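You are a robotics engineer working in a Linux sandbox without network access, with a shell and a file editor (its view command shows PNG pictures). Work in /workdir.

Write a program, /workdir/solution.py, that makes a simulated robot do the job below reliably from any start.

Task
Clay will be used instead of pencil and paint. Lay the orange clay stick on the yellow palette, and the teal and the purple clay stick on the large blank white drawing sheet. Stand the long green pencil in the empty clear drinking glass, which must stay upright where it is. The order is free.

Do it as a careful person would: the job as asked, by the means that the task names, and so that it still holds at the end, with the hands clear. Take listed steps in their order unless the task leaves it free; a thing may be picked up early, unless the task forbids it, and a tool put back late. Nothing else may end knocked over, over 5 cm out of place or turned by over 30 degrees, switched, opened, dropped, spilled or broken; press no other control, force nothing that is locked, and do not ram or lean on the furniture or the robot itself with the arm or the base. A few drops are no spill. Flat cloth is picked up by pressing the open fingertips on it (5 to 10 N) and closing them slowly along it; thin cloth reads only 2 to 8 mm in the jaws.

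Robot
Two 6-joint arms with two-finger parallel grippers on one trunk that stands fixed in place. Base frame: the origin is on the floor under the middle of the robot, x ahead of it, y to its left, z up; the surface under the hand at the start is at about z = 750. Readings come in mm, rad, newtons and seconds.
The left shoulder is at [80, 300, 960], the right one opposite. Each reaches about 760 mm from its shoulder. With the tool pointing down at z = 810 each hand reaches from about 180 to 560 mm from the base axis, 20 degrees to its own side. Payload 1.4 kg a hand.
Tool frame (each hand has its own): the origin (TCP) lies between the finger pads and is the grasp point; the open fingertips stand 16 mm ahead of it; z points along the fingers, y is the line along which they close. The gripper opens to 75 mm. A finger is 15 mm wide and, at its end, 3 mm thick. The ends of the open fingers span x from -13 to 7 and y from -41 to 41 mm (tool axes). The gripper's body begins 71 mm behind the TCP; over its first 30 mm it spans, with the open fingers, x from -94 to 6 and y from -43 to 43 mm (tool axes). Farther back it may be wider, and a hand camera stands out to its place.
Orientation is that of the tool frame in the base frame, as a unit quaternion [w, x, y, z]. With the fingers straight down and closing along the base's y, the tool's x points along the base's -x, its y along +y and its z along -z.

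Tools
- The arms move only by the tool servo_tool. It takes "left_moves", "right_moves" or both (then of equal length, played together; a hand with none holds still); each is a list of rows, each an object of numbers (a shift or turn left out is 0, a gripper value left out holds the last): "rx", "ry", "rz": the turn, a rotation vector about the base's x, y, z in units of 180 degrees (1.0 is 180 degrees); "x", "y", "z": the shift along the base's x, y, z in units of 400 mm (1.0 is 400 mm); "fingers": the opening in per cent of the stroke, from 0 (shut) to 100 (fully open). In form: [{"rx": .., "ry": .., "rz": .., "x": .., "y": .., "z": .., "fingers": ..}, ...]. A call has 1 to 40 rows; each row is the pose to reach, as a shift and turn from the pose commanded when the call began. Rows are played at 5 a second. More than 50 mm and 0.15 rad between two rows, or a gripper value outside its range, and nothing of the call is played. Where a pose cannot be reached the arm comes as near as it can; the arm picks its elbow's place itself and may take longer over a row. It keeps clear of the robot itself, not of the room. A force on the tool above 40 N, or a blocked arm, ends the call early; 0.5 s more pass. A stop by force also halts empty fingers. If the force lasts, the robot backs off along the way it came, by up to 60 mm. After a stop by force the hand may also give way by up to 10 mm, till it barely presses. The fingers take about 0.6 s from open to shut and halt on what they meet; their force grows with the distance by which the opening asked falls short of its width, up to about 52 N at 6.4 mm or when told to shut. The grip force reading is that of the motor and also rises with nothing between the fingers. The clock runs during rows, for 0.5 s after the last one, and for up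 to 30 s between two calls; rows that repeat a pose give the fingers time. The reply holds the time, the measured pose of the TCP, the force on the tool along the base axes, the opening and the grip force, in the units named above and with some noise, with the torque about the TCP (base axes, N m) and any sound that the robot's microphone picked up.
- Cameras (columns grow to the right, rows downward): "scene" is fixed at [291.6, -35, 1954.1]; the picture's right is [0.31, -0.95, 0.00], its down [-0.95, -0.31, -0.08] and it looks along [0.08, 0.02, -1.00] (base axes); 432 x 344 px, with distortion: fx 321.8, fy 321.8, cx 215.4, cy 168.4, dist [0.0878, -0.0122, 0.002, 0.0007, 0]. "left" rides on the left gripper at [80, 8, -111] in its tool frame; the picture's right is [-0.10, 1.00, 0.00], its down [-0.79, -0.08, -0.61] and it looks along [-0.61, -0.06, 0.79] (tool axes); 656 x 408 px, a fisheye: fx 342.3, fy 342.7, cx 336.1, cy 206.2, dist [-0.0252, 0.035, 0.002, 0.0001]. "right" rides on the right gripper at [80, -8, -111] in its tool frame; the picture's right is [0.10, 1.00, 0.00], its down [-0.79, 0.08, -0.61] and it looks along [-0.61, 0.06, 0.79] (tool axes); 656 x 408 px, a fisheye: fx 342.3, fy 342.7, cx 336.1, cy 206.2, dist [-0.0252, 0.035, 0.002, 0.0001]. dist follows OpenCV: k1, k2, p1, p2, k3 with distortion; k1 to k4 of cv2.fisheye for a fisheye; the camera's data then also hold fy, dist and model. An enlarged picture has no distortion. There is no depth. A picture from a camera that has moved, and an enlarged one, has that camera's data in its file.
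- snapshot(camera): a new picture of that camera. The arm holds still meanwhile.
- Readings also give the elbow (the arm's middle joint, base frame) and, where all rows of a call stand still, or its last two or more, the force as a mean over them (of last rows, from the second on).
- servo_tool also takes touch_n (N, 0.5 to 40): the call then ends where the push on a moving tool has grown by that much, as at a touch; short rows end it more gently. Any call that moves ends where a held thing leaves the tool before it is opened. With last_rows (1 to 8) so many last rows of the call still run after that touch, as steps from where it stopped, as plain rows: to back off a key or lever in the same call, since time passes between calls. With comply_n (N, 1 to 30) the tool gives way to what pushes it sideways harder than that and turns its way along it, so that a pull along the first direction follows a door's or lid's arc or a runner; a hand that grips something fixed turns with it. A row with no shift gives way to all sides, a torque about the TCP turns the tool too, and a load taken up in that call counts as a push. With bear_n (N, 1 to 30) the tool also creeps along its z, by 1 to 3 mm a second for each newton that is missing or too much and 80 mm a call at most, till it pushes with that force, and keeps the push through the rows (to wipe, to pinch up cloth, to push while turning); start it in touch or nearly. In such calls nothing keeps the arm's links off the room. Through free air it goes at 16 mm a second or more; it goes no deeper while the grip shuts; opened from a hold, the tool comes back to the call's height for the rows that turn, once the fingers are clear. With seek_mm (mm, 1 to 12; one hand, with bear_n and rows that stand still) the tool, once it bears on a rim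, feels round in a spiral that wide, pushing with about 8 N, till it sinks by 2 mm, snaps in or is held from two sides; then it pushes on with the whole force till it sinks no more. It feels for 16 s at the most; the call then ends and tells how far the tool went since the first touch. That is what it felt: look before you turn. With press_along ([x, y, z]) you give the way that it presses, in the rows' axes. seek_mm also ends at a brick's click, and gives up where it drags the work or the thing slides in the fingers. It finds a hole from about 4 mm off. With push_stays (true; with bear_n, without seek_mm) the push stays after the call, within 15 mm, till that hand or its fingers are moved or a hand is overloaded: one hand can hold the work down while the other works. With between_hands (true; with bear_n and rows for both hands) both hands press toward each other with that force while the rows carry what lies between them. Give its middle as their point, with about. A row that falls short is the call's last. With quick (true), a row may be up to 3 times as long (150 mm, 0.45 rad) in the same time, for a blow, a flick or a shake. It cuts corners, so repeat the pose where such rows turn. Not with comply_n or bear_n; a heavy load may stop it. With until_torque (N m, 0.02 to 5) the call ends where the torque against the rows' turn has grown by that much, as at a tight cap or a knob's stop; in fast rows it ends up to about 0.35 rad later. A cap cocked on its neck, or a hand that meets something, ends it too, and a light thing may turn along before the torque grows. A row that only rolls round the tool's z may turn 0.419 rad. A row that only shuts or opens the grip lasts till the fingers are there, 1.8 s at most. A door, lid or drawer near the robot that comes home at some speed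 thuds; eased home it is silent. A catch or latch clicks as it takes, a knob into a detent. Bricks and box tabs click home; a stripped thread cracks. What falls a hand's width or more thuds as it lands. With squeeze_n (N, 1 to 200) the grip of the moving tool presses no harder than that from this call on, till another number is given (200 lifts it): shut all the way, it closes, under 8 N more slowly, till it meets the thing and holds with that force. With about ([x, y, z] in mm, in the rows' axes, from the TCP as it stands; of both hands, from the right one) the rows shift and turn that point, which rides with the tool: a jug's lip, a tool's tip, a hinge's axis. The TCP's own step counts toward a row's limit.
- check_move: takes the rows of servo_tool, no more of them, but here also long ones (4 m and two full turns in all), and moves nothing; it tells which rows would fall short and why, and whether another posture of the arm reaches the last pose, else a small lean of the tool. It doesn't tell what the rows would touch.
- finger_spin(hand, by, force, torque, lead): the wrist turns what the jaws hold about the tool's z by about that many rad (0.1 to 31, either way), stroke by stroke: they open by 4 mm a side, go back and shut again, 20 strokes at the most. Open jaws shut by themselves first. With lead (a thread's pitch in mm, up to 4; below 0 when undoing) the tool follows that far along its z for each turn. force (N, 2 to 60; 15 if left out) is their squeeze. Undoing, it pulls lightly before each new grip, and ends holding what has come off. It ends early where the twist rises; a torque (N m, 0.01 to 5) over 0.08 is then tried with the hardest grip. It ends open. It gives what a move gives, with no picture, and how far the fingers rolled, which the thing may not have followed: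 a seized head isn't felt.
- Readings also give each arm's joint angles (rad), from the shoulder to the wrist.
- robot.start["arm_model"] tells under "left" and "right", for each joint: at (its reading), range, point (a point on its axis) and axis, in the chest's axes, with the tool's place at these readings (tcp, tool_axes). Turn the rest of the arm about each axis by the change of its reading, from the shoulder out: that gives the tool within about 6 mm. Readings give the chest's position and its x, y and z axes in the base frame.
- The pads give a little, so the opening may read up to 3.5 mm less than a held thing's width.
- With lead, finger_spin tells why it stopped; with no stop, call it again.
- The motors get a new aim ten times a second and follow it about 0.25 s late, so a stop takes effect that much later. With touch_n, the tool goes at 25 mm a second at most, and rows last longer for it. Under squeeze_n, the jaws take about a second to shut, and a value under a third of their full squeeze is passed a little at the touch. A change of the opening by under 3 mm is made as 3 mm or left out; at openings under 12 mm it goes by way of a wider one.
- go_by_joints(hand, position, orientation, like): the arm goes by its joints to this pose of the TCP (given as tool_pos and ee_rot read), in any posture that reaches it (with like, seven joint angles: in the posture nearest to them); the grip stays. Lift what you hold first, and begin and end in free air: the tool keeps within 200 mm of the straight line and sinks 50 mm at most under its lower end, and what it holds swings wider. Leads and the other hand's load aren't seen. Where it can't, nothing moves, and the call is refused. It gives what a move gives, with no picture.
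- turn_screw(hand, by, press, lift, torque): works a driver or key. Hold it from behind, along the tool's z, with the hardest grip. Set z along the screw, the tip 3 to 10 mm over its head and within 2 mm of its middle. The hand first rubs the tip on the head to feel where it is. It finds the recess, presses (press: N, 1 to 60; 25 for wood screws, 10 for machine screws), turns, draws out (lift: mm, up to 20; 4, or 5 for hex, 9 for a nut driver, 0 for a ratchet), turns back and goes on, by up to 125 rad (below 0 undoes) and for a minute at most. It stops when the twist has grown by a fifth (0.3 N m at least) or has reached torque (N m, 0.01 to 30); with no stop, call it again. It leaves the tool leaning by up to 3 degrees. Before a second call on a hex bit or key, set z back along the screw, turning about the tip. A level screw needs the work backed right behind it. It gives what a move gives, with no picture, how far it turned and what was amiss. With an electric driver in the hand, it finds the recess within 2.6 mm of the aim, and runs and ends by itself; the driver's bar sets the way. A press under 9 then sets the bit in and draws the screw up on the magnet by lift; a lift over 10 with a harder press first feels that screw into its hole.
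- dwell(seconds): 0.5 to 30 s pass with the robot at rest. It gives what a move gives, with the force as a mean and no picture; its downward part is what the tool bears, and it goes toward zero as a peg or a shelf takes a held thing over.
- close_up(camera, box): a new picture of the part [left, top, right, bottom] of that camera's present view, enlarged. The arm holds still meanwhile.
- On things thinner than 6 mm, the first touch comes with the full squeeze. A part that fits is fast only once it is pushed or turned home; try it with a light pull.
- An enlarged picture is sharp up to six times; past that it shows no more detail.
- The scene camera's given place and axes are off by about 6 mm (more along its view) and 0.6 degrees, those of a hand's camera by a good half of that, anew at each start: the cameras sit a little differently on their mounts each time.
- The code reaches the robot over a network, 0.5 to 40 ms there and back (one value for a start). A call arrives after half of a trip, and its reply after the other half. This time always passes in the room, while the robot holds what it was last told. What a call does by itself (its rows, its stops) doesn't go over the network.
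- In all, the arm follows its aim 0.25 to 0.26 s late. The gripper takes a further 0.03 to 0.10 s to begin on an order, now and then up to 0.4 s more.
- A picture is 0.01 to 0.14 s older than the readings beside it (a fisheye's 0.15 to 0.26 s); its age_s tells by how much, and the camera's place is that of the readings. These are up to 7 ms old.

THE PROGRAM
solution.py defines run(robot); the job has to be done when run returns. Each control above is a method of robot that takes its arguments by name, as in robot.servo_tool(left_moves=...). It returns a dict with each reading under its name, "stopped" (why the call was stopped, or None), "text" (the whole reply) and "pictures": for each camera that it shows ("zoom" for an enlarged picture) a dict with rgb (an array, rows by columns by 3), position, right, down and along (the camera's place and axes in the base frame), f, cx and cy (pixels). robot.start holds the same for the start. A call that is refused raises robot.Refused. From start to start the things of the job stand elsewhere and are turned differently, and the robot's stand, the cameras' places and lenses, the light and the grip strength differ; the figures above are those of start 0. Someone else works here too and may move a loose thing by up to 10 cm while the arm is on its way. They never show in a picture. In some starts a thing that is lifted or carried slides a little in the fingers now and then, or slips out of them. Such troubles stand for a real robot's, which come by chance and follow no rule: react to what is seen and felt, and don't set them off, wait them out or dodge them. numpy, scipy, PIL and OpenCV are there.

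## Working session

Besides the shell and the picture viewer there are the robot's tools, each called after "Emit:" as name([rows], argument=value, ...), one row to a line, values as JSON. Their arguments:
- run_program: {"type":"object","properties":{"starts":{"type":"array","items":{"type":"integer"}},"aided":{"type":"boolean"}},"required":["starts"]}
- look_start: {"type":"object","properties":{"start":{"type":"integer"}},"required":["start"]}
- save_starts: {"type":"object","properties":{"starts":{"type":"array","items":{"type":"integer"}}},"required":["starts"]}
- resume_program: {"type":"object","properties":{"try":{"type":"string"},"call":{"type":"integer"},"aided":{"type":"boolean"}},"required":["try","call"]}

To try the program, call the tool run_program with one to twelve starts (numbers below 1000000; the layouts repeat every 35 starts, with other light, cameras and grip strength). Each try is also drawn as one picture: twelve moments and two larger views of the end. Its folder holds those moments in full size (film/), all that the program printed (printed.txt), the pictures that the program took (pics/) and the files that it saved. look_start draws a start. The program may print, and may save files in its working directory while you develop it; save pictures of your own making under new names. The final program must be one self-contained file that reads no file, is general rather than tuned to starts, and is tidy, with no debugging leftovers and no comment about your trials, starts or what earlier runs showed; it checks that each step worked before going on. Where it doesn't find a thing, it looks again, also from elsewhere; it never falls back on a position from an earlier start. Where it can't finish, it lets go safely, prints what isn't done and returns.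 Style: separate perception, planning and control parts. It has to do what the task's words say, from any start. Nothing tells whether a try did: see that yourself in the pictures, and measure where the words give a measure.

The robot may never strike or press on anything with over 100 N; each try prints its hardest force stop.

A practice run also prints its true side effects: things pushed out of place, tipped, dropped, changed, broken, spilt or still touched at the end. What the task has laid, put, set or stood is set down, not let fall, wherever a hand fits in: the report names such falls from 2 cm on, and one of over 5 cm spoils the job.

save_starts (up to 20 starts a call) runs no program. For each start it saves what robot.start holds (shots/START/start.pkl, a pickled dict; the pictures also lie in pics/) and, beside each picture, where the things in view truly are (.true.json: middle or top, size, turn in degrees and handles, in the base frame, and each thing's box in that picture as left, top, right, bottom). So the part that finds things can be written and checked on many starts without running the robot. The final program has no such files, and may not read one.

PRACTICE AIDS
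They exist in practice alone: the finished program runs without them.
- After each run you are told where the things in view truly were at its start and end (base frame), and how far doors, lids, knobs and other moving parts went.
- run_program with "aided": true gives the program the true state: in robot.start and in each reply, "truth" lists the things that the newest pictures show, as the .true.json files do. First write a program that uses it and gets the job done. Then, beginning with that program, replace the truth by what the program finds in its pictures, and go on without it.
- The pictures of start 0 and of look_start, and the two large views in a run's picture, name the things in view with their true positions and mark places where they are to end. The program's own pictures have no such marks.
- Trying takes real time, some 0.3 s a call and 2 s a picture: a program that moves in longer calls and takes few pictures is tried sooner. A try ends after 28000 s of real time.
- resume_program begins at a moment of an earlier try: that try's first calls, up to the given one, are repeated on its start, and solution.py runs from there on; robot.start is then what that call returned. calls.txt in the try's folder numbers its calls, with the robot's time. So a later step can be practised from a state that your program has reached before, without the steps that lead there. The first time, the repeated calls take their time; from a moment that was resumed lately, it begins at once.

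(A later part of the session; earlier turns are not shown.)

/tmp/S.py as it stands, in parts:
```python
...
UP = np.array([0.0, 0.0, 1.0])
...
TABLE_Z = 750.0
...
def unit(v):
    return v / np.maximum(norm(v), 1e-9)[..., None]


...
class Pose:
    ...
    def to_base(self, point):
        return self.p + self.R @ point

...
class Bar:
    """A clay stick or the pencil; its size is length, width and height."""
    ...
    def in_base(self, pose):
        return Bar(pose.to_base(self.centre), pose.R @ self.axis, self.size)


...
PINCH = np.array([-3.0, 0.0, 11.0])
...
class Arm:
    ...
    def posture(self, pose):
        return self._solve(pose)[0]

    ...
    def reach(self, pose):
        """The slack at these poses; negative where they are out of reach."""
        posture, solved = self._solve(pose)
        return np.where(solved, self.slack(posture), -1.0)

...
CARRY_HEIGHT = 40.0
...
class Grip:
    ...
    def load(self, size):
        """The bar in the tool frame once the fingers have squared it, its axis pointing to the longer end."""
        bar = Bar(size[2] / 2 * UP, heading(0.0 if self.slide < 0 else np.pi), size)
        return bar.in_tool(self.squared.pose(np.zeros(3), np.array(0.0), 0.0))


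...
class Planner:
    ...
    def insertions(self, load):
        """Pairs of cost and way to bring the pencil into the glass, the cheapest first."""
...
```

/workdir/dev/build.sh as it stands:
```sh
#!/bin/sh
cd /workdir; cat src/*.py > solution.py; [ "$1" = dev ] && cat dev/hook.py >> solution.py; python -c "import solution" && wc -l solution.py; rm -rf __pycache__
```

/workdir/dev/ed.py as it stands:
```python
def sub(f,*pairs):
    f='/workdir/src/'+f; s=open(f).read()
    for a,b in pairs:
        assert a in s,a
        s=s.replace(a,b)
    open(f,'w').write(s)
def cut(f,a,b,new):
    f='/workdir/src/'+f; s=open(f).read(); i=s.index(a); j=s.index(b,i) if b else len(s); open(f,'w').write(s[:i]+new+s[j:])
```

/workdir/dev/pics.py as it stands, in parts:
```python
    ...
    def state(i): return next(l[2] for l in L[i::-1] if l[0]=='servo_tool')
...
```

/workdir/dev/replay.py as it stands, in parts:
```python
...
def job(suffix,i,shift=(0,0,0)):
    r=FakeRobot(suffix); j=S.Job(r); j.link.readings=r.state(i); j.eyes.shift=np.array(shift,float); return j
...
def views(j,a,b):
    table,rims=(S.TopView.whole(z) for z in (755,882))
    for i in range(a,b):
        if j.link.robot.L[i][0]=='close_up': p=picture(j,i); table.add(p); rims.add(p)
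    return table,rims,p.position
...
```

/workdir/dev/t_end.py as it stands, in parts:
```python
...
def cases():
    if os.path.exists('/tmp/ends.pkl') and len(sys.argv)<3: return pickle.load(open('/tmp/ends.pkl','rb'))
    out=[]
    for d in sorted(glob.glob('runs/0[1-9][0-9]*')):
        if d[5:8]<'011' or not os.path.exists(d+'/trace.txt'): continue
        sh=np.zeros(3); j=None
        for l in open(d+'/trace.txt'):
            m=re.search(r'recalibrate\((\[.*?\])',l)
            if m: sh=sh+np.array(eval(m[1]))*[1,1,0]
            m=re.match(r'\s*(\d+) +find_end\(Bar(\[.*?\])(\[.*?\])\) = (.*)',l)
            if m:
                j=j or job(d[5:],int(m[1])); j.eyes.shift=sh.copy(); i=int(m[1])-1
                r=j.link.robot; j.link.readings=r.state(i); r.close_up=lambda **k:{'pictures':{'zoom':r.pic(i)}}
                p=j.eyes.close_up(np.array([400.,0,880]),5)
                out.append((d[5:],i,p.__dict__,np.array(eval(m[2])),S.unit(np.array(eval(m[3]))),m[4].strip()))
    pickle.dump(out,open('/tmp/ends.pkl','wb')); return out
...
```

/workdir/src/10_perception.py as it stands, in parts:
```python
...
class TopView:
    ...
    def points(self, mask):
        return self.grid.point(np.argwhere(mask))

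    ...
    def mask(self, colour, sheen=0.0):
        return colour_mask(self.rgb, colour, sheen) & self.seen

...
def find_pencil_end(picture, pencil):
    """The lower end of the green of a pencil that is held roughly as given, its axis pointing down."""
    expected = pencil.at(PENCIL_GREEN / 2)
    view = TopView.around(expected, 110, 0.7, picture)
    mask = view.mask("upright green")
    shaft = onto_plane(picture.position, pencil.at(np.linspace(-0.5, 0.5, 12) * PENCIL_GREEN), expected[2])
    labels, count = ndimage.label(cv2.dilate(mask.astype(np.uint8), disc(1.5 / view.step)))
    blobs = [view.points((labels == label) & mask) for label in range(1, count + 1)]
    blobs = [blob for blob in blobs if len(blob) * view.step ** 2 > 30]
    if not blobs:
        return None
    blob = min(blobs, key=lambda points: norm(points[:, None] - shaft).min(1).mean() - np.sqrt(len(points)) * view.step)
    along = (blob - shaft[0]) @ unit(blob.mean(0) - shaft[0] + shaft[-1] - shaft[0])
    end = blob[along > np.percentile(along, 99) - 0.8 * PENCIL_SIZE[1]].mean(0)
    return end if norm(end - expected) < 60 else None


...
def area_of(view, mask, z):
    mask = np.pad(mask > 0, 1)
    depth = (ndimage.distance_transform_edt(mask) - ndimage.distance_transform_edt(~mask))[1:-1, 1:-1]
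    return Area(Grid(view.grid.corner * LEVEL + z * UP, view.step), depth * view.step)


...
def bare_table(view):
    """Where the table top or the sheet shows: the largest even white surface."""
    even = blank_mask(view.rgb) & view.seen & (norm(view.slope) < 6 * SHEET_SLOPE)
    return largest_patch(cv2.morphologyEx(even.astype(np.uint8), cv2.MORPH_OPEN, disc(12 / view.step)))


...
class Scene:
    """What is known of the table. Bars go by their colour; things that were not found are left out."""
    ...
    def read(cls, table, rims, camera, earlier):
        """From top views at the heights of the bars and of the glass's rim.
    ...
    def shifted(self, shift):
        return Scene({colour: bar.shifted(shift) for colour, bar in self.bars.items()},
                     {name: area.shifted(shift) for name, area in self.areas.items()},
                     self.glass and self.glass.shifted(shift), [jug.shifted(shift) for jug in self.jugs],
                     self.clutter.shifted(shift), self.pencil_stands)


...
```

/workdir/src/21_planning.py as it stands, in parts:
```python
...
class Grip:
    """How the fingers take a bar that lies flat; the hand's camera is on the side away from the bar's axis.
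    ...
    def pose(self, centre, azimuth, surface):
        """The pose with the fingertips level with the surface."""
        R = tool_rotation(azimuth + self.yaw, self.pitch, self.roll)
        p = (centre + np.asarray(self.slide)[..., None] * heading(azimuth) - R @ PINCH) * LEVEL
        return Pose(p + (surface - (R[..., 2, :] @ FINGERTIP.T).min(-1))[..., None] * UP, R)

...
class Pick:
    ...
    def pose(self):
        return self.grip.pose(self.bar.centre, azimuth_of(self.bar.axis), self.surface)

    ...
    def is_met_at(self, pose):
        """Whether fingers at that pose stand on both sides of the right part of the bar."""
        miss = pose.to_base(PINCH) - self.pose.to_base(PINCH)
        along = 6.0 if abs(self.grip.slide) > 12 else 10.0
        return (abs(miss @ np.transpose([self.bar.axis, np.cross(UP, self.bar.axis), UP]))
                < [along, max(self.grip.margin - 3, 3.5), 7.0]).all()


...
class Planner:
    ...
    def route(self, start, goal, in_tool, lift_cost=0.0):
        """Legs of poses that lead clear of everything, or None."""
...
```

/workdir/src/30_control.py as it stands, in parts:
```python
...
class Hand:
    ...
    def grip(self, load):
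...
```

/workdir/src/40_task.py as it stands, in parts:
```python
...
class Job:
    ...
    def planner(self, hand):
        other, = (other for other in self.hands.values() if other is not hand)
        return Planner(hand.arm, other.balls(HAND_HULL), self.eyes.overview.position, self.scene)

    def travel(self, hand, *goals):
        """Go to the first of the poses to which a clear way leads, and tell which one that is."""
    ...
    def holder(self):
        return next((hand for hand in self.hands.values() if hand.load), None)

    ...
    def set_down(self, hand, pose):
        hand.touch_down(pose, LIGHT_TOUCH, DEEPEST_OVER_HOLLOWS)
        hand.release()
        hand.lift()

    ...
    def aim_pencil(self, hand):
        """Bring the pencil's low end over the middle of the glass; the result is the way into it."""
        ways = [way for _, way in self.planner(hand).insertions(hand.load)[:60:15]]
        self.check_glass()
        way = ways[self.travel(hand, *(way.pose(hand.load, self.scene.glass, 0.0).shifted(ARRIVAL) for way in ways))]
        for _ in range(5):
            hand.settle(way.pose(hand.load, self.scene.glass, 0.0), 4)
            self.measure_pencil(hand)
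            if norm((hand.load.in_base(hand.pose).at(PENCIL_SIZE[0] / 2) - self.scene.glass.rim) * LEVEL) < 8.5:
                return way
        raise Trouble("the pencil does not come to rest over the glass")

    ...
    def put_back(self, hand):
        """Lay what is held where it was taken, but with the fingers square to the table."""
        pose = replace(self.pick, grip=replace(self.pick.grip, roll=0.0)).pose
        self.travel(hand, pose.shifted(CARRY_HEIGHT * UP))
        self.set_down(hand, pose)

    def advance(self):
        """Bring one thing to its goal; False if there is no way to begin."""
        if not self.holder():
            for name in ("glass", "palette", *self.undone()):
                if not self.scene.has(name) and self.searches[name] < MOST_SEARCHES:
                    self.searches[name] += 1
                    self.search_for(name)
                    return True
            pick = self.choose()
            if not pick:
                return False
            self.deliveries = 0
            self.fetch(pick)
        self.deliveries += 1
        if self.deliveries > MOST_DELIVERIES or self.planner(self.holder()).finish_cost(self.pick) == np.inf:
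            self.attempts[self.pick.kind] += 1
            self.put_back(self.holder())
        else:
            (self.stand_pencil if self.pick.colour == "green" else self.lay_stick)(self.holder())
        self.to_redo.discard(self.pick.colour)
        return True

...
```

```bash
cd /workdir && python - <<'E'
import sys; sys.path.insert(0,'dev')
from ed import *
sub('10_perception.py',('''    mask = view.mask("upright green")
    shaft''','''    mask = view.mask("upright green", sheen=0.5)
    shaft'''))
sub('21_planning.py',('''        miss = pose.to_base(PINCH) - self.pose.to_base(PINCH)
        along = 6.0 if abs(self.grip.slide) > 12 else 10.0
        return (abs(miss @ np.transpose([self.bar.axis, np.cross(UP, self.bar.axis), UP]))
                < [along, max(self.grip.margin - 3, 3.5), 7.0]).all()''','''        miss = pose.to_base(PINCH) - self.pose.to_base(PINCH)
        return (abs(miss @ self.bar.axis) < (6.0 if abs(self.grip.slide) > 12 else 10.0)
                and abs(miss @ np.cross(UP, self.bar.axis)) < max(self.grip.margin - 3, 3.5) and -14 < miss[2] < 7)'''))
E
dev/build.sh >/dev/null; cat > /tmp/dbg168.py <<'E'
import sys,re; sys.path.insert(0,'dev')
from replay import *
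sh=sum(np.array(eval(m))*[1,1,0] for m in re.findall(r'recalibrate\((\[.*?\])',open('runs/016_start168/trace.txt').read()))
j=job('016_start168',659,sh)
table,rims,cam=views(j,651,659)
sc=S.Scene.read(table,rims,cam,S.Scene()); j.scene=sc
j.link.readings=j.link.robot.state(659)
h=j.hands['left']; print(h.pose.p, sc.glass, sc.areas.keys(), sc.bars.keys())
h.load=S.Bar(np.array([51.9,-3.7,29.0]),S.unit(np.array([0.97,-0.06,0.25])),S.PENCIL_SIZE)
g=S.Grip(61.5,np.radians(-12),np.radians(-7),0.,13.)
pick=S.Pick(0,'green','left',S.Bar(np.array([519.0,-33.1,755.4]),S.unit(np.array([0.3,0.96,0.0])),S.PENCIL_SIZE),g,751.1,70)
for roll in (0,g.roll):
    goal=S.replace(pick,grip=S.replace(g,roll=roll)).pose.shifted(40*S.UP)
    P=j.planner(h); print('goal',goal.p,'reach',h.arm.reach(goal),'posture',np.round(h.arm.posture(goal),2),'start',np.round(h.arm.posture(h.pose),2))
    print(P.route(h.pose,goal,h.outline,4.0) is not None)
print(np.round(h.arm.limits,2))
E
python /tmp/dbg168.py
```

```text
[272.8 300.9 999.4] Vessel(foot=array([ 630.  , -116.25,  750.  ]), radius=31.0, height=132.0, taper=0.04) dict_keys(['palette']) dict_keys(['orange', 'teal', 'purple'])
goal [537.15080461  24.98257475 809.45321359] reach -1.0 posture [-0.38 -0.15  0.    0.13 -0.21 -1.65] start [ 0.   -1.65  1.58  0.05 -0.    0.02]
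False
goal [535.82667129  25.39636642 809.31641152] reach 0.28276704737301367 posture [-0.38 -0.44  0.58 -0.29 -0.2  -1.65] start [ 0.   -1.65  1.58  0.05 -0.    0.02]
True
[[-3.02  2.58]
 [-3.11  0.49]
 [-0.21  2.81]
 [-2.87  0.2 ]
 [-1.54  1.54]
 [-2.06  2.06]]
```

```bash
cd /workdir && python - <<'E'
import sys; sys.path.insert(0,'dev')
from ed import *
sub('40_task.py',('''        """Lay what is held where it was taken, but with the fingers square to the table."""
        pose = replace(self.pick, grip=replace(self.pick.grip, roll=0.0)).pose
        self.travel(hand, pose.shifted(CARRY_HEIGHT * UP))
        self.set_down(hand, pose)
''','''        """Lay what is held where it was taken, best with the fingers square to the table; or else on a bare spot."""
        squared = replace(self.pick, grip=replace(self.pick.grip, roll=0.0))
        spot = self.planner(hand).spot(self.pick, area_of(self.table, bare_table(self.table), TABLE_Z))
        poses = [place.pose for place in (squared, self.pick, spot) if place]
        self.set_down(hand, poses[self.travel(hand, *(pose.shifted(CARRY_HEIGHT * UP) for pose in poses))])
'''),('''            self.attempts[self.pick.kind] += 1
            self.put_back(self.holder())
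        else:''','''            self.attempts[self.pick.kind] += 1
            self.deliveries = 0
            self.put_back(self.holder())
        else:'''),('''        ways = [way for _, way in self.planner(hand).insertions(hand.load)[:60:15]]
''','''        ways = [way for _, way in self.planner(hand).insertions(hand.load)[:60:15]]
        ways = ways[self.deliveries - 1:] + ways[:self.deliveries - 1]
'''))
E
dev/build.sh >/dev/null; cat >> /tmp/dbg168.py <<'E'
import time; t=time.time()
spot=P.spot(pick,S.area_of(table,S.bare_table(table),750.)); print(spot.cost,spot.pose.p,time.time()-t, P.route(h.pose,spot.pose.shifted(40*S.UP),h.outline,4.0) is not None)
b=g.load(S.PENCIL_SIZE).in_base(spot.pose); print(b)
im=img(table).copy()
for q in b.points(30):
    i=((q-table.grid.corner)/table.step)[:2].astype(int); cv2.circle(im,(int(i[1]),int(i[0])),3,(0,0,255),-1)
cv2.imwrite('viz/a.png',im[::-1,::-1])
E
python /tmp/dbg168.py | tail -2
```

```text
0.2095687320391192 [518.24980815  71.27908422 768.35321359] 0.1879105567932129 True
Bar(centre=array([502.5,  12.5, 753.5]), axis=array([-2.58819045e-01, -9.65925826e-01,  6.79608015e-18]), size=(187.0, 8.0, 7.0))
```

View /workdir/viz/a.png

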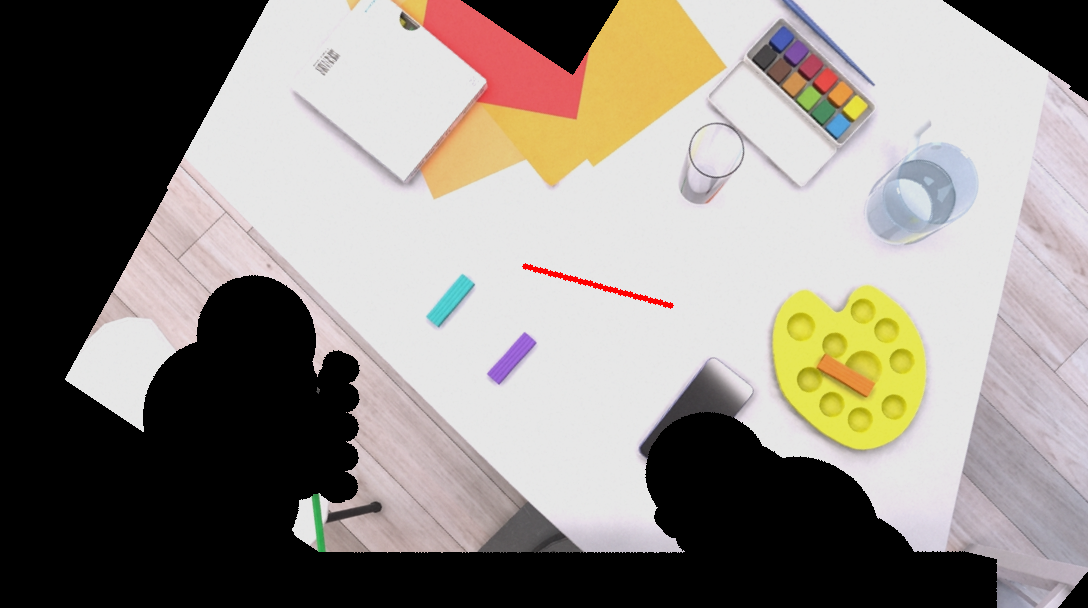

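```bash
cd /workdir && dev/build.sh dev && cat dev/faults2.py >> solution.py && rm -rf /tmp/src_017 && cp -r src /tmp/src_017
```

```text
1874 solution.py
```

Emit:
run_program(starts=[168,167])

```text
start 168: the program ran to its end; ended at 979 s after 622 calls; force stops 0; side effects: none; picture: runs/017_start168/film.png
truly, at the start (base frame, mm): clay stick middle [509.0, -170.0, 755.0]; paint palette middle [415.0, -309.0, 756.0], turned -43.0 degrees; clay stick middle [622.0, 57.0, 755.0]; drawing sheet middle [445.0, 135.0, 750.0], its own corners [[621.0, 182.0, 750.0], [459.0, 316.0, 750.0], [270.0, 87.0, 750.0], [431.0, -47.0, 750.0]], 100% lying open; clay stick middle [552.0, 311.0, 755.0]; pencil middle [527.0, -42.0, 753.0], turned -104.0 degrees; water glass middle [635.0, -120.0, 816.0], turned -116.0 degrees; phone power button middle [309.0, -138.0, 754.0], slid to -0.0 (shut 0.0, open 1.0); mobile phone middle [340.0, -118.0, 754.0], turned 142.0 degrees; water jug middle [624.0, -370.0, 815.0], turned 175.0 degrees; phone volume button middle [285.0, -120.0, 754.0], slid to -0.0 (shut 0.0, open 1.0); paint box middle [736.0, -234.0, 758.0], turned 47.0 degrees; modelling clay box middle [752.0, 266.0, 760.0], turned 140.0 degrees; clay tray middle [752.0, 266.0, 754.0], slid to -0.0 (shut 0.0, open 150.0); pale paper sheet middle [792.0, 176.0, 750.0], its own corners [[971.0, 140.0, 750.0], [885.0, 332.0, 750.0], [614.0, 212.0, 750.0], [699.0, 20.0, 750.0]], 100% lying open; clay box flap middle [813.0, 215.0, 759.0], turned to 0.0 degrees (shut 0.0, open 170.0)
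truly, at the end (base frame, mm): clay stick middle [396.0, -304.0, 767.0]; paint palette middle [414.0, -309.0, 756.0], turned -43.0 degrees; clay stick middle [432.0, 111.0, 755.0]; drawing sheet middle [446.0, 133.0, 750.0], its own corners [[619.0, 191.0, 750.0], [449.0, 315.0, 750.0], [273.0, 76.0, 750.0], [443.0, -49.0, 750.0]], 100% lying open; clay stick middle [382.0, 59.0, 755.0]; pencil middle [619.0, -111.0, 848.0], turned -39.0 degrees; water glass middle [635.0, -120.0, 816.0], turned -116.0 degrees; mobile phone middle [340.0, -118.0, 754.0], turned 142.0 degrees
truly, parts that move: phone power button slides from 0 (shut) to 1 (open) mm: -0 at the start, -0 to -0 on the way, -0 at the end; phone volume button slides from 0 (shut) to 1 (open) mm: -0 at the start, -0 to -0 on the way, -0 at the end; clay tray slides from 0 (shut) to 150 (open) mm: -0 at the start, -0 to -0 on the way, -0 at the end; clay box flap turns from 0 (shut) to 170 (open) degrees: 0 at the start, 0 to 0 on the way, 0 at the end
Looking again, as FAULT lay.
Looking again, as FAULT lay.
Looking again, as FAULT lay.
Looking again, as the pencil does not reach the bottom of the glass.
Looking again, as the pencil is not to be seen in the glass.
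calls 622 real 1601s

start 167: the program ran to its end; ended at 746 s after 479 calls; force stops 0; side effects: none; picture: runs/017_start167/film.png
truly, at the start (base frame, mm): clay stick middle [474.0, -205.0, 755.0]; paint palette middle [314.0, -339.0, 756.0], turned -105.0 degrees; clay stick middle [587.0, 21.0, 755.0]; drawing sheet middle [410.0, 99.0, 750.0], its own corners [[585.0, 147.0, 750.0], [423.0, 281.0, 750.0], [234.0, 52.0, 750.0], [396.0, -82.0, 750.0]], 100% lying open; clay stick middle [516.0, 276.0, 755.0]; pencil middle [500.0, -70.0, 753.0], turned 4.0 degrees; water glass middle [566.0, -213.0, 816.0], turned -120.0 degrees; mobile phone middle [305.0, -153.0, 754.0], turned 142.0 degrees; water jug middle [589.0, -405.0, 815.0], turned 175.0 degrees; phone power button middle [273.0, -174.0, 754.0], slid to -0.0 (shut 0.0, open 1.0); phone volume button middle [250.0, -155.0, 754.0], slid to -0.0 (shut 0.0, open 1.0); paint box middle [700.0, -269.0, 758.0], turned 47.0 degrees; modelling clay box middle [717.0, 231.0, 760.0], turned 140.0 degrees; pale paper sheet middle [757.0, 141.0, 750.0], its own corners [[935.0, 105.0, 750.0], [850.0, 297.0, 750.0], [579.0, 176.0, 750.0], [664.0, -16.0, 750.0]], 100% lying open; clay box flap middle [778.0, 180.0, 759.0], turned to 0.0 degrees (shut 0.0, open 170.0); art brush middle [803.0, -293.0, 755.0], turned 47.0 degrees
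truly, at the end (base frame, mm): clay stick middle [335.0, -347.0, 768.0]; paint palette middle [315.0, -340.0, 756.0], turned -105.0 degrees; clay stick middle [404.0, 97.0, 755.0]; drawing sheet middle [416.0, 96.0, 750.0], its own corners [[592.0, 143.0, 750.0], [430.0, 277.0, 750.0], [240.0, 49.0, 750.0], [402.0, -85.0, 750.0]], 100% lying open; clay stick middle [437.0, 157.0, 755.0]; pencil middle [552.0, -218.0, 847.0], turned 25.0 degrees; water glass middle [566.0, -213.0, 816.0], turned -120.0 degrees; mobile phone middle [305.0, -153.0, 754.0], turned 142.0 degrees
truly, parts that move: phone power button slides from 0 (shut) to 1 (open) mm: -0 at the start, -0 to -0 on the way, -0 at the end; phone volume button slides from 0 (shut) to 1 (open) mm: -0 at the start, -0 to -0 on the way, -0 at the end; clay box flap turns from 0 (shut) to 170 (open) degrees: 0 at the start, 0 to 0 on the way, 0 at the end; clay tray slides from 0 (shut) to 150 (open) mm: -0 at the start, -0 to -0 on the way, -0 at the end
Looking again, as FAULT lay.
Looking again, as FAULT lay.
Looking again, as FAULT lay.
Looking again, as the pencil does not reach the bottom of the glass.
Looking again, as the pencil is not to be seen in the glass.
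calls 479 real 1182s
```

```bash
cd /workdir && dev/build.sh dev && python - <<'E'
import glob,collections
c=collections.Counter(int(d.split('start')[1])%35 for d in glob.glob('runs/*') if d[5:8]>='012')
print({k:c[k] for k in range(35)})
E
```

```text
1874 solution.py
{0: 0, 1: 1, 2: 1, 3: 1, 4: 0, 5: 1, 6: 0, 7: 2, 8: 1, 9: 2, 10: 1, 11: 1, 12: 1, 13: 1, 14: 1, 15: 1, 16: 1, 17: 1, 18: 1, 19: 1, 20: 2, 21: 1, 22: 2, 23: 1, 24: 1, 25: 1, 26: 1, 27: 2, 28: 2, 29: 0, 30: 0, 31: 3, 32: 2, 33: 0, 34: 2}
```

Emit:
run_program(starts=[175,176,178,179,180,181,183,204,205,208])

```text
start 175: the program ran to its end; ended at 440 s after 345 calls; force stops 0; side effects: none; picture: runs/018_start175/film.png
truly, at the start (base frame, mm): clay stick middle [474.0, -205.0, 755.0]; paint palette middle [300.0, -334.0, 756.0], turned 17.0 degrees; clay stick middle [587.0, 21.0, 755.0]; drawing sheet middle [410.0, 99.0, 750.0], its own corners [[585.0, 147.0, 750.0], [423.0, 281.0, 750.0], [234.0, 52.0, 750.0], [396.0, -82.0, 750.0]], 100% lying open; clay stick middle [516.0, 276.0, 755.0]; pencil middle [487.0, -59.0, 753.0], turned 49.0 degrees; water glass middle [526.0, -167.0, 816.0], turned 55.0 degrees; mobile phone middle [305.0, -153.0, 754.0], turned 142.0 degrees; water jug middle [589.0, -405.0, 815.0], turned 175.0 degrees; phone power button middle [273.0, -174.0, 754.0], slid to -0.0 (shut 0.0, open 1.0); phone volume button middle [250.0, -155.0, 754.0], slid to -0.0 (shut 0.0, open 1.0); paint box middle [700.0, -269.0, 758.0], turned 47.0 degrees; modelling clay box middle [717.0, 231.0, 760.0], turned 140.0 degrees; pale paper sheet middle [757.0, 141.0, 750.0], its own corners [[935.0, 105.0, 750.0], [850.0, 297.0, 750.0], [579.0,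 176.0, 750.0], [664.0, -16.0, 750.0]], 100% lying open; clay box flap middle [778.0, 180.0, 759.0], turned to 0.0 degrees (shut 0.0, open 170.0); art brush middle [803.0, -293.0, 755.0], turned 47.0 degrees
truly, at the end (base frame, mm): clay stick middle [297.0, -353.0, 767.0]; paint palette middle [298.0, -335.0, 756.0], turned 17.0 degrees; clay stick middle [406.0, 117.0, 755.0]; drawing sheet middle [416.0, 106.0, 750.0], its own corners [[594.0, 145.0, 750.0], [438.0, 287.0, 750.0], [239.0, 67.0, 750.0], [394.0, -75.0, 750.0]], 100% lying open; clay stick middle [474.0, 163.0, 755.0]; pencil middle [533.0, -181.0, 847.0], turned 98.0 degrees; water glass middle [526.0, -167.0, 816.0], turned 54.0 degrees; mobile phone middle [305.0, -153.0, 754.0], turned 142.0 degrees
truly, parts that move: phone power button slides from 0 (shut) to 1 (open) mm: -0 at the start, -0 to -0 on the way, -0 at the end; phone volume button slides from 0 (shut) to 1 (open) mm: -0 at the start, -0 to -0 on the way, -0 at the end; clay box flap turns from 0 (shut) to 170 (open) degrees: 0 at the start, 0 to 0 on the way, 0 at the end; clay tray slides from 0 (shut) to 150 (open) mm: -0 at the start, -0 to -0 on the way, -0 at the end
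Looking again, as the fingers do not get round the pencil.
Looking again, as the fingers do not get round the pencil.
calls 345 real 965s

start 176: the program ran to its end; ended at 205 s after 191 calls; force stops 0; side effects: none; picture: runs/018_start176/film.png
truly, at the start (base frame, mm): clay stick middle [530.0, 190.0, 755.0]; paint palette middle [472.0, -65.0, 756.0], turned 22.0 degrees; clay stick middle [450.0, 430.0, 755.0]; drawing sheet middle [269.0, 360.0, 750.0], its own corners [[360.0, 518.0, 750.0], [151.0, 498.0, 750.0], [179.0, 202.0, 750.0], [388.0, 222.0, 750.0]], 100% lying open; clay stick middle [220.0, 560.0, 755.0]; pencil middle [375.0, 179.0, 753.0], turned 3.0 degrees; water glass middle [509.0, 247.0, 816.0], turned -10.0 degrees; mobile phone middle [374.0, 107.0, 754.0], turned -173.0 degrees; phone power button middle [366.0, 71.0, 754.0], slid to -0.0 (shut 0.0, open 1.0); phone volume button middle [336.0, 67.0, 754.0], slid to -0.0 (shut 0.0, open 1.0); sketch book middle [480.0, -592.0, 959.0], turned 92.0 degrees; sketch book middle [510.0, -598.0, 941.0], turned 90.0 degrees; paper sheet middle [566.0, 579.0, 751.0], its own corners [[685.0, 717.0, 750.0], [475.0, 737.0, 751.0], [449.0, 441.0, 755.0], [657.0, 421.0, 750.0]], 100% lying open; paper sheet middle [630.0, 555.0, 750.0], its own corners [[754.0, 688.0, 750.0], [546.0, 717.0, 751.0], [505.0, 423.0, 750.0], [713.0, 394.0, 750.0]], 100% lying open; pale paper sheet middle [486.0, 635.0, 750.0], its own corners [[637.0, 736.0, 750.0], [441.0, 811.0, 750.0], [334.0, 534.0, 750.0], [530.0, 458.0, 750.0]], 100% lying open; paint box middle [735.0, 305.0, 758.0], turned 92.0 degrees
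truly, at the end (base frame, mm): clay stick middle [471.0, -75.0, 767.0]; paint palette middle [474.0, -67.0, 756.0], turned 23.0 degrees; clay stick middle [272.0, 319.0, 755.0]; drawing sheet middle [266.0, 363.0, 750.0], its own corners [[363.0, 517.0, 750.0], [153.0, 505.0, 750.0], [170.0, 209.0, 750.0], [379.0, 220.0, 750.0]], 100% lying open; clay stick middle [273.0, 420.0, 755.0]; pencil middle [510.0, 263.0, 847.0], turned -84.0 degrees; water glass middle [509.0, 247.0, 816.0], turned -10.0 degrees; mobile phone middle [374.0, 107.0, 754.0], turned -173.0 degrees
truly, parts that move: phone power button slides from 0 (shut) to 1 (open) mm: -0 at the start, -0 to -0 on the way, -0 at the end; phone volume button slides from 0 (shut) to 1 (open) mm: -0 at the start, -0 to -0 on the way, -0 at the end; clay tray slides from 0 (shut) to 150 (open) mm: -0 at the start, -0 to -0 on the way, -0 at the end; clay box flap turns from 0 (shut) to 170 (open) degrees: 0 at the start, 0 to 0 on the way, 0 at the end
calls 191 real 704s

start 178: the program ran to its end; ended at 224 s after 200 calls; force stops 0; side effects: none; picture: runs/018_start178/film.png
truly, at the start (base frame, mm): clay stick middle [474.0, -205.0, 755.0]; paint palette middle [310.0, -369.0, 756.0], turned -130.0 degrees; clay stick middle [587.0, 21.0, 755.0]; drawing sheet middle [410.0, 99.0, 750.0], its own corners [[585.0, 147.0, 750.0], [423.0, 281.0, 750.0], [234.0, 52.0, 750.0], [396.0, -82.0, 750.0]], 100% lying open; clay stick middle [516.0, 276.0, 755.0]; pencil middle [460.0, -35.0, 753.0], turned 40.0 degrees; water glass middle [629.0, -127.0, 816.0], turned 35.0 degrees; mobile phone middle [305.0, -153.0, 754.0], turned 142.0 degrees; water jug middle [589.0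, -405.0, 815.0], turned 175.0 degrees; phone power button middle [273.0, -174.0, 754.0], slid to -0.0 (shut 0.0, open 1.0); phone volume button middle [250.0, -155.0, 754.0], slid to -0.0 (shut 0.0, open 1.0); paint box middle [700.0, -269.0, 758.0], turned 47.0 degrees; modelling clay box middle [717.0, 231.0, 760.0], turned 140.0 degrees; pale paper sheet middle [757.0, 141.0, 750.0], its own corners [[935.0, 105.0, 750.0], [850.0, 297.0, 750.0], [579.0, 176.0, 750.0], [664.0, -16.0, 750.0]], 100% lying open; clay box flap middle [778.0, 180.0, 759.0], turned to 0.0 degrees (shut 0.0, open 170.0); art brush middle [803.0, -293.0, 755.0], turned 47.0 degrees
truly, at the end (base frame, mm): clay stick middle [325.0, -361.0, 767.0]; paint palette middle [310.0, -369.0, 756.0], turned -130.0 degrees; clay stick middle [396.0, 80.0, 755.0]; drawing sheet middle [413.0, 99.0, 750.0], its own corners [[586.0, 155.0, 750.0], [418.0, 281.0, 750.0], [240.0, 43.0, 750.0], [408.0, -83.0, 750.0]], 100% lying open; clay stick middle [463.0, 156.0, 755.0]; pencil middle [630.0, -111.0, 847.0], turned -94.0 degrees; water glass middle [629.0, -127.0, 816.0], turned 35.0 degrees; phone power button middle [273.0, -174.0, 754.0], slid to -0.0 (shut 0.0, open 1.0); phone volume button middle [250.0, -155.0, 754.0], slid to -0.0 (shut 0.0, open 1.0); sketch book middle [-115.0, -723.0, 959.0], turned 47.0 degrees; mobile phone middle [305.0, -153.0, 754.0], turned 142.0 degrees; sketch book middle [-98.0, -748.0, 941.0], turned 45.0 degrees; water jug middle [589.0, -405.0, 815.0], turned 175.0 degrees
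truly, parts that move: phone power button slides from 0 (shut) to 1 (open) mm: -0 at the start, -0 to -0 on the way, -0 at the end; phone volume button slides from 0 (shut) to 1 (open) mm: -0 at the start, -0 to -0 on the way, -0 at the end; clay box flap turns from 0 (shut) to 170 (open) degrees: 0 at the start, 0 to 0 on the way, 0 at the end; clay tray slides from 0 (shut) to 150 (open) mm: -0 at the start, -0 to -0 on the way, -0 at the end
calls 200 real 741s

start 179: the program ran to its end; ended at 237 s after 227 calls; force stops 0; side effects: none; picture: runs/018_start179/film.png
truly, at the start (base frame, mm): clay stick middle [474.0, -205.0, 755.0]; paint palette middle [364.0, -324.0, 756.0], turned 147.0 degrees; clay stick middle [587.0, 21.0, 755.0]; drawing sheet middle [410.0, 99.0, 750.0], its own corners [[585.0, 147.0, 750.0], [423.0, 281.0, 750.0], [234.0, 52.0, 750.0], [396.0, -82.0, 750.0]], 100% lying open; clay stick middle [516.0, 276.0, 755.0]; pencil middle [493.0, -45.0, 753.0], turned 38.0 degrees; water glass middle [563.0, -137.0, 816.0], turned -166.0 degrees; mobile phone middle [305.0, -153.0, 754.0], turned 142.0 degrees; phone power button middle [273.0, -174.0, 754.0], slid to -0.0 (shut 0.0, open 1.0); water jug middle [589.0, -405.0, 815.0], turned 175.0 degrees; phone volume button middle [250.0, -155.0, 754.0], slid to -0.0 (shut 0.0, open 1.0); paint box middle [700.0, -269.0, 758.0], turned 47.0 degrees; modelling clay box middle [717.0, 231.0, 760.0], turned 140.0 degrees; clay tray middle [717.0, 230.0, 754.0], slid to -0.0 (shut 0.0, open 150.0); pale paper sheet middle [757.0, 141.0, 750.0], its own corners [[935.0, 105.0, 750.0], [850.0, 297.0, 750.0], [579.0, 176.0, 750.0], [664.0, -16.0, 750.0]],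 100% lying open; clay box flap middle [778.0, 180.0, 759.0], turned to 0.0 degrees (shut 0.0, open 170.0)
truly, at the end (base frame, mm): clay stick middle [376.0, -314.0, 767.0]; paint palette middle [361.0, -328.0, 756.0], turned 147.0 degrees; clay stick middle [406.0, 92.0, 755.0]; drawing sheet middle [410.0, 92.0, 750.0], its own corners [[585.0, 140.0, 750.0], [424.0, 274.0, 750.0], [234.0, 45.0, 750.0], [396.0, -89.0, 750.0]], 100% lying open; clay stick middle [462.0, 146.0, 755.0]; pencil middle [576.0, -124.0, 848.0], turned -134.0 degrees; water glass middle [563.0, -137.0, 816.0], turned -166.0 degrees; mobile phone middle [305.0, -153.0, 754.0], turned 142.0 degrees; water jug middle [589.0, -405.0, 815.0], turned 175.0 degrees
truly, parts that move: phone power button slides from 0 (shut) to 1 (open) mm: -0 at the start, -0 to -0 on the way, -0 at the end; phone volume button slides from 0 (shut) to 1 (open) mm: -0 at the start, -0 to -0 on the way, -0 at the end; clay tray slides from 0 (shut) to 150 (open) mm: -0 at the start, -0 to -0 on the way, -0 at the end; clay box flap turns from 0 (shut) to 170 (open) degrees: 0 at the start, 0 to 0 on the way, 0 at the end
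calls 227 real 685s

start 180: the program ran to its end; ended at 489 s after 475 calls; force stops 0; side effects: none; picture: runs/018_start180/film.png
truly, at the start (base frame, mm): clay stick middle [474.0, -205.0, 755.0]; paint palette middle [273.0, -347.0, 756.0], turned -113.0 degrees; clay stick middle [587.0, 21.0, 755.0]; drawing sheet middle [410.0, 99.0, 750.0], its own corners [[585.0, 147.0, 750.0], [423.0, 281.0, 750.0], [234.0, 52.0, 750.0], [396.0, -82.0, 750.0]], 100% lying open; clay stick middle [516.0, 276.0, 755.0]; pencil middle [528.0, -87.0, 753.0], turned 51.0 degrees; water glass middle [561.0, -202.0, 816.0], turned 160.0 degrees; water jug middle [589.0, -405.0, 815.0], turned 175.0 degrees; mobile phone middle [305.0, -153.0, 754.0], turned 142.0 degrees; phone power button middle [273.0, -174.0, 754.0], slid to -0.0 (shut 0.0, open 1.0); phone volume button middle [250.0, -155.0, 754.0], slid to -0.0 (shut 0.0, open 1.0); paint box middle [700.0, -269.0, 758.0], turned 47.0 degrees; modelling clay box middle [717.0, 231.0, 760.0], turned 140.0 degrees; clay tray middle [717.0, 230.0, 754.0], slid to -0.0 (shut 0.0, open 150.0); pale paper sheet middle [757.0, 141.0, 750.0], its own corners [[935.0, 105.0, 750.0], [850.0, 297.0, 750.0], [579.0, 176.0, 750.0], [664.0, -16.0, 750.0]], 100% lying open; clay box flap middle [778.0, 180.0, 759.0], turned to 0.0 degrees (shut 0.0, open 170.0)
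truly, at the end (base frame, mm): clay stick middle [281.0, -327.0, 767.0]; paint palette middle [274.0, -346.0, 756.0], turned -113.0 degrees; clay stick middle [402.0, 89.0, 755.0]; drawing sheet middle [425.0, 104.0, 750.0], its own corners [[603.0, 139.0, 751.0], [451.0, 284.0, 750.0], [246.0, 70.0, 750.0], [398.0, -75.0, 750.0]], 100% lying open; clay stick middle [459.0, 137.0, 755.0]; pencil middle [573.0, -194.0, 846.0], turned -158.0 degrees; water glass middle [561.0, -202.0, 816.0], turned 160.0 degrees; phone volume button middle [250.0, -155.0, 754.0], slid to -0.0 (shut 0.0, open 1.0); mobile phone middle [305.0, -153.0, 754.0], turned 142.0 degrees; water jug middle [589.0, -405.0, 815.0], turned 175.0 degrees
truly, parts that move: phone power button slides from 0 (shut) to 1 (open) mm: -0 at the start, -0 to -0 on the way, -0 at the end; phone volume button slides from 0 (shut) to 1 (open) mm: -0 at the start, -0 to -0 on the way, -0 at the end; clay tray slides from 0 (shut) to 150 (open) mm: -0 at the start, -0 to -0 on the way, -0 at the end; clay box flap turns from 0 (shut) to 170 (open) degrees: 0 at the start, 0 to 0 on the way, 0 at the end
Looking again, as the fingers do not get round the orange clay stick.
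Looking again, as the fingers do not get round the orange clay stick.
Looking again, as the fingers do not get round the orange clay stick.
Looking again, as the fingers do not get round the orange clay stick.
calls 475 real 1150s

start 181: the program ran to its end; ended at 262 s after 253 calls; force stops 0; side effects: none; picture: runs/018_start181/film.png
truly, at the start (base frame, mm): clay stick middle [474.0, -205.0, 755.0]; paint palette middle [294.0, -322.0, 756.0], turned 116.0 degrees; clay stick middle [587.0, 21.0, 755.0]; drawing sheet middle [410.0, 99.0, 750.0], its own corners [[585.0, 147.0, 750.0], [423.0, 281.0, 750.0], [234.0, 52.0, 750.0], [396.0, -82.0, 750.0]], 100% lying open; clay stick middle [516.0, 276.0, 755.0]; pencil middle [515.0, -83.0, 753.0], turned -130.0 degrees; water glass middle [550.0, -161.0, 816.0], turned 1.0 degrees; mobile phone middle [305.0, -153.0, 754.0], turned 142.0 degrees; water jug middle [589.0, -405.0, 815.0], turned 175.0 degrees; phone power button middle [273.0, -174.0, 754.0], slid to -0.0 (shut 0.0, open 1.0); phone volume button middle [250.0, -155.0, 754.0], slid to -0.0 (shut 0.0, open 1.0); paint box middle [700.0, -269.0, 758.0], turned 47.0 degrees; modelling clay box middle [717.0, 231.0, 760.0], turned 140.0 degrees; clay tray middle [717.0, 230.0, 754.0], slid to -0.0 (shut 0.0, open 150.0); pale paper sheet middle [757.0, 141.0, 750.0], its own corners [[935.0, 105.0, 750.0], [850.0, 297.0, 750.0], [579.0, 176.0, 750.0], [664.0, -16.0, 750.0]], 100% lying open; clay box flap middle [778.0, 180.0, 759.0], turned to 0.0 degrees (shut 0.0, open 170.0)
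truly, at the end (base frame, mm): clay stick middle [315.0, -318.0, 767.0]; paint palette middle [294.0, -322.0, 756.0], turned 116.0 degrees; clay stick middle [396.0, 81.0, 755.0]; drawing sheet middle [417.0, 103.0, 750.0], its own corners [[593.0, 149.0, 751.0], [433.0, 284.0, 750.0], [241.0, 57.0, 750.0], [402.0, -79.0, 750.0]], 100% lying open; clay stick middle [461.0, 154.0, 755.0]; pencil middle [536.0, -159.0, 847.0], turned 179.0 degrees; water glass middle [550.0, -161.0, 816.0], turned 1.0 degrees; phone volume button middle [250.0, -155.0, 754.0], slid to -0.0 (shut 0.0, open 1.0); mobile phone middle [305.0, -153.0, 754.0], turned 142.0 degrees; water jug middle [589.0, -405.0, 815.0], turned 175.0 degrees
truly, parts that move: phone power button slides from 0 (shut) to 1 (open) mm: -0 at the start, -0 to -0 on the way, -0 at the end; phone volume button slides from 0 (shut) to 1 (open) mm: -0 at the start, -0 to -0 on the way, -0 at the end; clay tray slides from 0 (shut) to 150 (open) mm: -0 at the start, -0 to -0 on the way, -0 at the end; clay box flap turns from 0 (shut) to 170 (open) degrees: 0 at the start, 0 to 0 on the way, 0 at the end
calls 253 real 747s

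start 183: the program ran to its end; ended at 230 s after 210 calls; force stops 0; side effects: none; picture: runs/018_start183/film.png
truly, at the start (base frame, mm): clay stick middle [439.0, -241.0, 755.0]; paint palette middle [290.0, -366.0, 756.0], turned 28.0 degrees; clay stick middle [552.0, -14.0, 755.0]; drawing sheet middle [374.0, 64.0, 750.0], its own corners [[550.0, 112.0, 750.0], [388.0, 245.0, 750.0], [199.0, 16.0, 750.0], [361.0, -117.0, 750.0]], 100% lying open; clay stick middle [481.0, 240.0, 755.0]; pencil middle [414.0, -81.0, 753.0], turned 44.0 degrees; water glass middle [516.0, -206.0, 816.0], turned 79.0 degrees; water jug middle [554.0, -440.0, 815.0], turned 175.0 degrees; mobile phone middle [269.0, -189.0, 754.0], turned 142.0 degrees; phone power button middle [238.0, -209.0, 754.0], slid to -0.0 (shut 0.0, open 1.0); phone volume button middle [215.0, -190.0, 754.0], slid to -0.0 (shut 0.0, open 1.0); paint box middle [665.0, -304.0, 758.0], turned 47.0 degrees; modelling clay box middle [681.0, 195.0, 760.0], turned 140.0 degrees; clay tray middle [682.0, 195.0, 754.0], slid to -0.0 (shut 0.0, open 150.0); clay box flap middle [743.0, 144.0, 759.0], turned to 0.0 degrees (shut 0.0, open 170.0); pale paper sheet middle [722.0, 105.0, 750.0], its own corners [[900.0, 70.0, 750.0], [815.0, 262.0, 750.0], [543.0, 141.0, 750.0], [629.0, -51.0, 750.0]], 100% lying open
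truly, at the end (base frame, mm): clay stick middle [296.0, -394.0, 767.0]; paint palette middle [288.0, -365.0, 756.0], turned 28.0 degrees; clay stick middle [379.0, 57.0, 755.0]; drawing sheet middle [375.0, 49.0, 750.0], its own corners [[547.0, 108.0, 750.0], [377.0, 231.0, 750.0], [203.0, -10.0, 750.0], [373.0, -133.0, 750.0]], 100% lying open; clay stick middle [417.0, 116.0, 755.0]; pencil middle [535.0, -207.0, 848.0], turned 163.0 degrees; water glass middle [516.0, -206.0, 816.0], turned 79.0 degrees; mobile phone middle [269.0, -189.0, 754.0], turned 142.0 degrees
truly, parts that move: phone power button slides from 0 (shut) to 1 (open) mm: -0 at the start, -0 to -0 on the way, -0 at the end; phone volume button slides from 0 (shut) to 1 (open) mm: -0 at the start, -0 to -0 on the way, -0 at the end; clay tray slides from 0 (shut) to 150 (open) mm: -0 at the start, -0 to -0 on the way, -0 at the end; clay box flap turns from 0 (shut) to 170 (open) degrees: 0 at the start, 0 to 0 on the way, 0 at the end
calls 210 real 793s

start 204: the program ran to its end; ended at 238 s after 218 calls; force stops 0; side effects: none; picture: runs/018_start204/film.png
truly, at the start (base frame, mm): clay stick middle [439.0, -241.0, 755.0]; paint palette middle [337.0, -355.0, 756.0], turned 45.0 degrees; clay stick middle [552.0, -14.0, 755.0]; drawing sheet middle [374.0, 64.0, 750.0], its own corners [[550.0, 112.0, 750.0], [388.0, 245.0, 750.0], [199.0, 16.0, 750.0], [361.0, -117.0, 750.0]], 100% lying open; clay stick middle [481.0, 240.0, 755.0]; pencil middle [408.0, -101.0, 753.0], turned 42.0 degrees; water glass middle [477.0, -153.0, 816.0], turned 163.0 degrees; water jug middle [554.0, -440.0, 815.0], turned 175.0 degrees; mobile phone middle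 [269.0, -189.0, 754.0], turned 142.0 degrees; phone power button middle [238.0, -209.0, 754.0], slid to -0.0 (shut 0.0, open 1.0); phone volume button middle [215.0, -190.0, 754.0], slid to -0.0 (shut 0.0, open 1.0); paint box middle [665.0, -304.0, 758.0], turned 47.0 degrees; modelling clay box middle [681.0, 195.0, 760.0], turned 140.0 degrees; clay tray middle [682.0, 195.0, 754.0], slid to -0.0 (shut 0.0, open 150.0); art brush middle [767.0, -329.0, 755.0], turned 47.0 degrees; clay box flap middle [743.0, 144.0, 759.0], turned to 0.0 degrees (shut 0.0, open 170.0)
truly, at the end (base frame, mm): clay stick middle [355.0, -369.0, 767.0]; paint palette middle [338.0, -356.0, 756.0], turned 45.0 degrees; clay stick middle [382.0, 13.0, 755.0]; drawing sheet middle [373.0, 65.0, 750.0], its own corners [[551.0, 104.0, 750.0], [396.0, 246.0, 750.0], [195.0, 27.0, 750.0], [350.0, -115.0, 750.0]], 100% lying open; clay stick middle [413.0, 112.0, 755.0]; pencil middle [494.0, -155.0, 847.0], turned 137.0 degrees; water glass middle [477.0, -153.0, 816.0], turned 163.0 degrees; mobile phone middle [269.0, -189.0, 754.0], turned 142.0 degrees; water jug middle [554.0, -440.0, 815.0], turned 175.0 degrees
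truly, parts that move: phone power button slides from 0 (shut) to 1 (open) mm: -0 at the start, -0 to -0 on the way, -0 at the end; phone volume button slides from 0 (shut) to 1 (open) mm: -0 at the start, -0 to -0 on the way, -0 at the end; clay tray slides from 0 (shut) to 150 (open) mm: -0 at the start, -0 to -0 on the way, -0 at the end; clay box flap turns from 0 (shut) to 170 (open) degrees: 0 at the start, 0 to 0 on the way, 0 at the end
calls 218 real 677s

start 205: the program ran to its end; ended at 216 s after 198 calls; force stops 0; side effects: none; picture: runs/018_start205/film.png
truly, at the start (base frame, mm): clay stick middle [439.0, -241.0, 755.0]; paint palette middle [337.0, -355.0, 756.0], turned 45.0 degrees; clay stick middle [552.0, -14.0, 755.0]; drawing sheet middle [374.0, 64.0, 750.0], its own corners [[550.0, 112.0, 750.0], [388.0, 245.0, 750.0], [199.0, 16.0, 750.0], [361.0, -117.0, 750.0]], 100% lying open; clay stick middle [481.0, 240.0, 755.0]; pencil middle [408.0, -104.0, 753.0], turned -136.0 degrees; water glass middle [527.0, -213.0, 816.0], turned 172.0 degrees; mobile phone middle [269.0, -189.0, 754.0], turned 142.0 degrees; water jug middle [554.0, -440.0, 815.0], turned 175.0 degrees; phone power button middle [238.0, -209.0, 754.0], slid to -0.0 (shut 0.0, open 1.0); phone volume button middle [215.0, -190.0, 754.0], slid to -0.0 (shut 0.0, open 1.0); paint box middle [665.0, -304.0, 758.0], turned 47.0 degrees; modelling clay box middle [681.0, 195.0, 760.0], turned 140.0 degrees; clay tray middle [682.0, 195.0, 754.0], slid to -0.0 (shut 0.0, open 150.0); clay box flap middle [743.0, 144.0, 759.0], turned to 0.0 degrees (shut 0.0, open 170.0); art brush middle [767.0, -329.0, 755.0], turned 47.0 degrees
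truly, at the end (base frame, mm): clay stick middle [365.0, -378.0, 767.0]; paint palette middle [337.0, -355.0, 756.0], turned 45.0 degrees; clay stick middle [364.0, 44.0, 755.0]; drawing sheet middle [376.0, 63.0, 750.0], its own corners [[551.0, 111.0, 750.0], [390.0, 245.0, 750.0], [200.0, 16.0, 750.0], [362.0, -118.0, 750.0]], 100% lying open; clay stick middle [423.0, 116.0, 755.0]; pencil middle [521.0, -229.0, 848.0], turned 101.0 degrees; water glass middle [527.0, -213.0, 816.0], turned 172.0 degrees; mobile phone middle [269.0, -189.0, 754.0], turned 142.0 degrees
truly, parts that move: phone power button slides from 0 (shut) to 1 (open) mm: -0 at the start, -0 to -0 on the way, -0 at the end; phone volume button slides from 0 (shut) to 1 (open) mm: -0 at the start, -0 to -0 on the way, -0 at the end; clay tray slides from 0 (shut) to 150 (open) mm: -0 at the start, -0 to -0 on the way, -0 at the end; clay box flap turns from 0 (shut) to 170 (open) degrees: 0 at the start, 0 to 0 on the way, 0 at the end
calls 198 real 659s

start 208: the program ran to its end; ended at 224 s after 206 calls; force stops 0; side effects: none; picture: runs/018_start208/film.png
truly, at the start (base frame, mm): clay stick middle [474.0, -205.0, 755.0]; paint palette middle [307.0, -310.0, 756.0], turned -127.0 degrees; clay stick middle [587.0, 21.0, 755.0]; drawing sheet middle [410.0, 99.0, 750.0], its own corners [[585.0, 147.0, 750.0], [423.0, 281.0, 750.0], [234.0, 52.0, 750.0], [396.0, -82.0, 750.0]], 100% lying open; clay stick middle [516.0, 276.0, 755.0]; pencil middle [494.0, -68.0, 753.0], turned 76.0 degrees; water glass middle [556.0, -196.0, 816.0], turned -35.0 degrees; mobile phone middle [305.0, -153.0, 754.0], turned 142.0 degrees; water jug middle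 [589.0, -405.0, 815.0], turned 175.0 degrees; phone power button middle [273.0, -174.0, 754.0], slid to -0.0 (shut 0.0, open 1.0); phone volume button middle [250.0, -155.0, 754.0], slid to -0.0 (shut 0.0, open 1.0); paint box middle [700.0, -269.0, 758.0], turned 47.0 degrees; modelling clay box middle [717.0, 231.0, 760.0], turned 140.0 degrees; clay tray middle [717.0, 230.0, 754.0], slid to -0.0 (shut 0.0, open 150.0); pale paper sheet middle [757.0, 141.0, 750.0], its own corners [[935.0, 105.0, 750.0], [850.0, 297.0, 750.0], [579.0, 176.0, 750.0], [664.0, -16.0, 750.0]], 100% lying open; clay box flap middle [778.0, 180.0, 759.0], turned to 0.0 degrees (shut 0.0, open 170.0)
truly, at the end (base frame, mm): clay stick middle [288.0, -295.0, 767.0]; paint palette middle [307.0, -310.0, 756.0], turned -127.0 degrees; clay stick middle [421.0, 98.0, 755.0]; drawing sheet middle [425.0, 102.0, 750.0], its own corners [[601.0, 148.0, 751.0], [440.0, 283.0, 750.0], [249.0, 55.0, 750.0], [410.0, -80.0, 750.0]], 100% lying open; clay stick middle [471.0, 165.0, 755.0]; pencil middle [541.0, -199.0, 848.0], turned -176.0 degrees; water glass middle [557.0, -196.0, 816.0], turned -35.0 degrees; phone volume button middle [250.0, -155.0, 754.0], slid to -0.0 (shut 0.0, open 1.0); mobile phone middle [305.0, -153.0, 754.0], turned 142.0 degrees; water jug middle [589.0, -405.0, 815.0], turned 175.0 degrees
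truly, parts that move: phone power button slides from 0 (shut) to 1 (open) mm: -0 at the start, -0 to -0 on the way, -0 at the end; phone volume button slides from 0 (shut) to 1 (open) mm: -0 at the start, -0 to -0 on the way, -0 at the end; clay tray slides from 0 (shut) to 150 (open) mm: -0 at the start, -0 to -0 on the way, -0 at the end; clay box flap turns from 0 (shut) to 170 (open) degrees: 0 at the start, 0 to 0 on the way, 0 at the end
calls 206 real 747s
```

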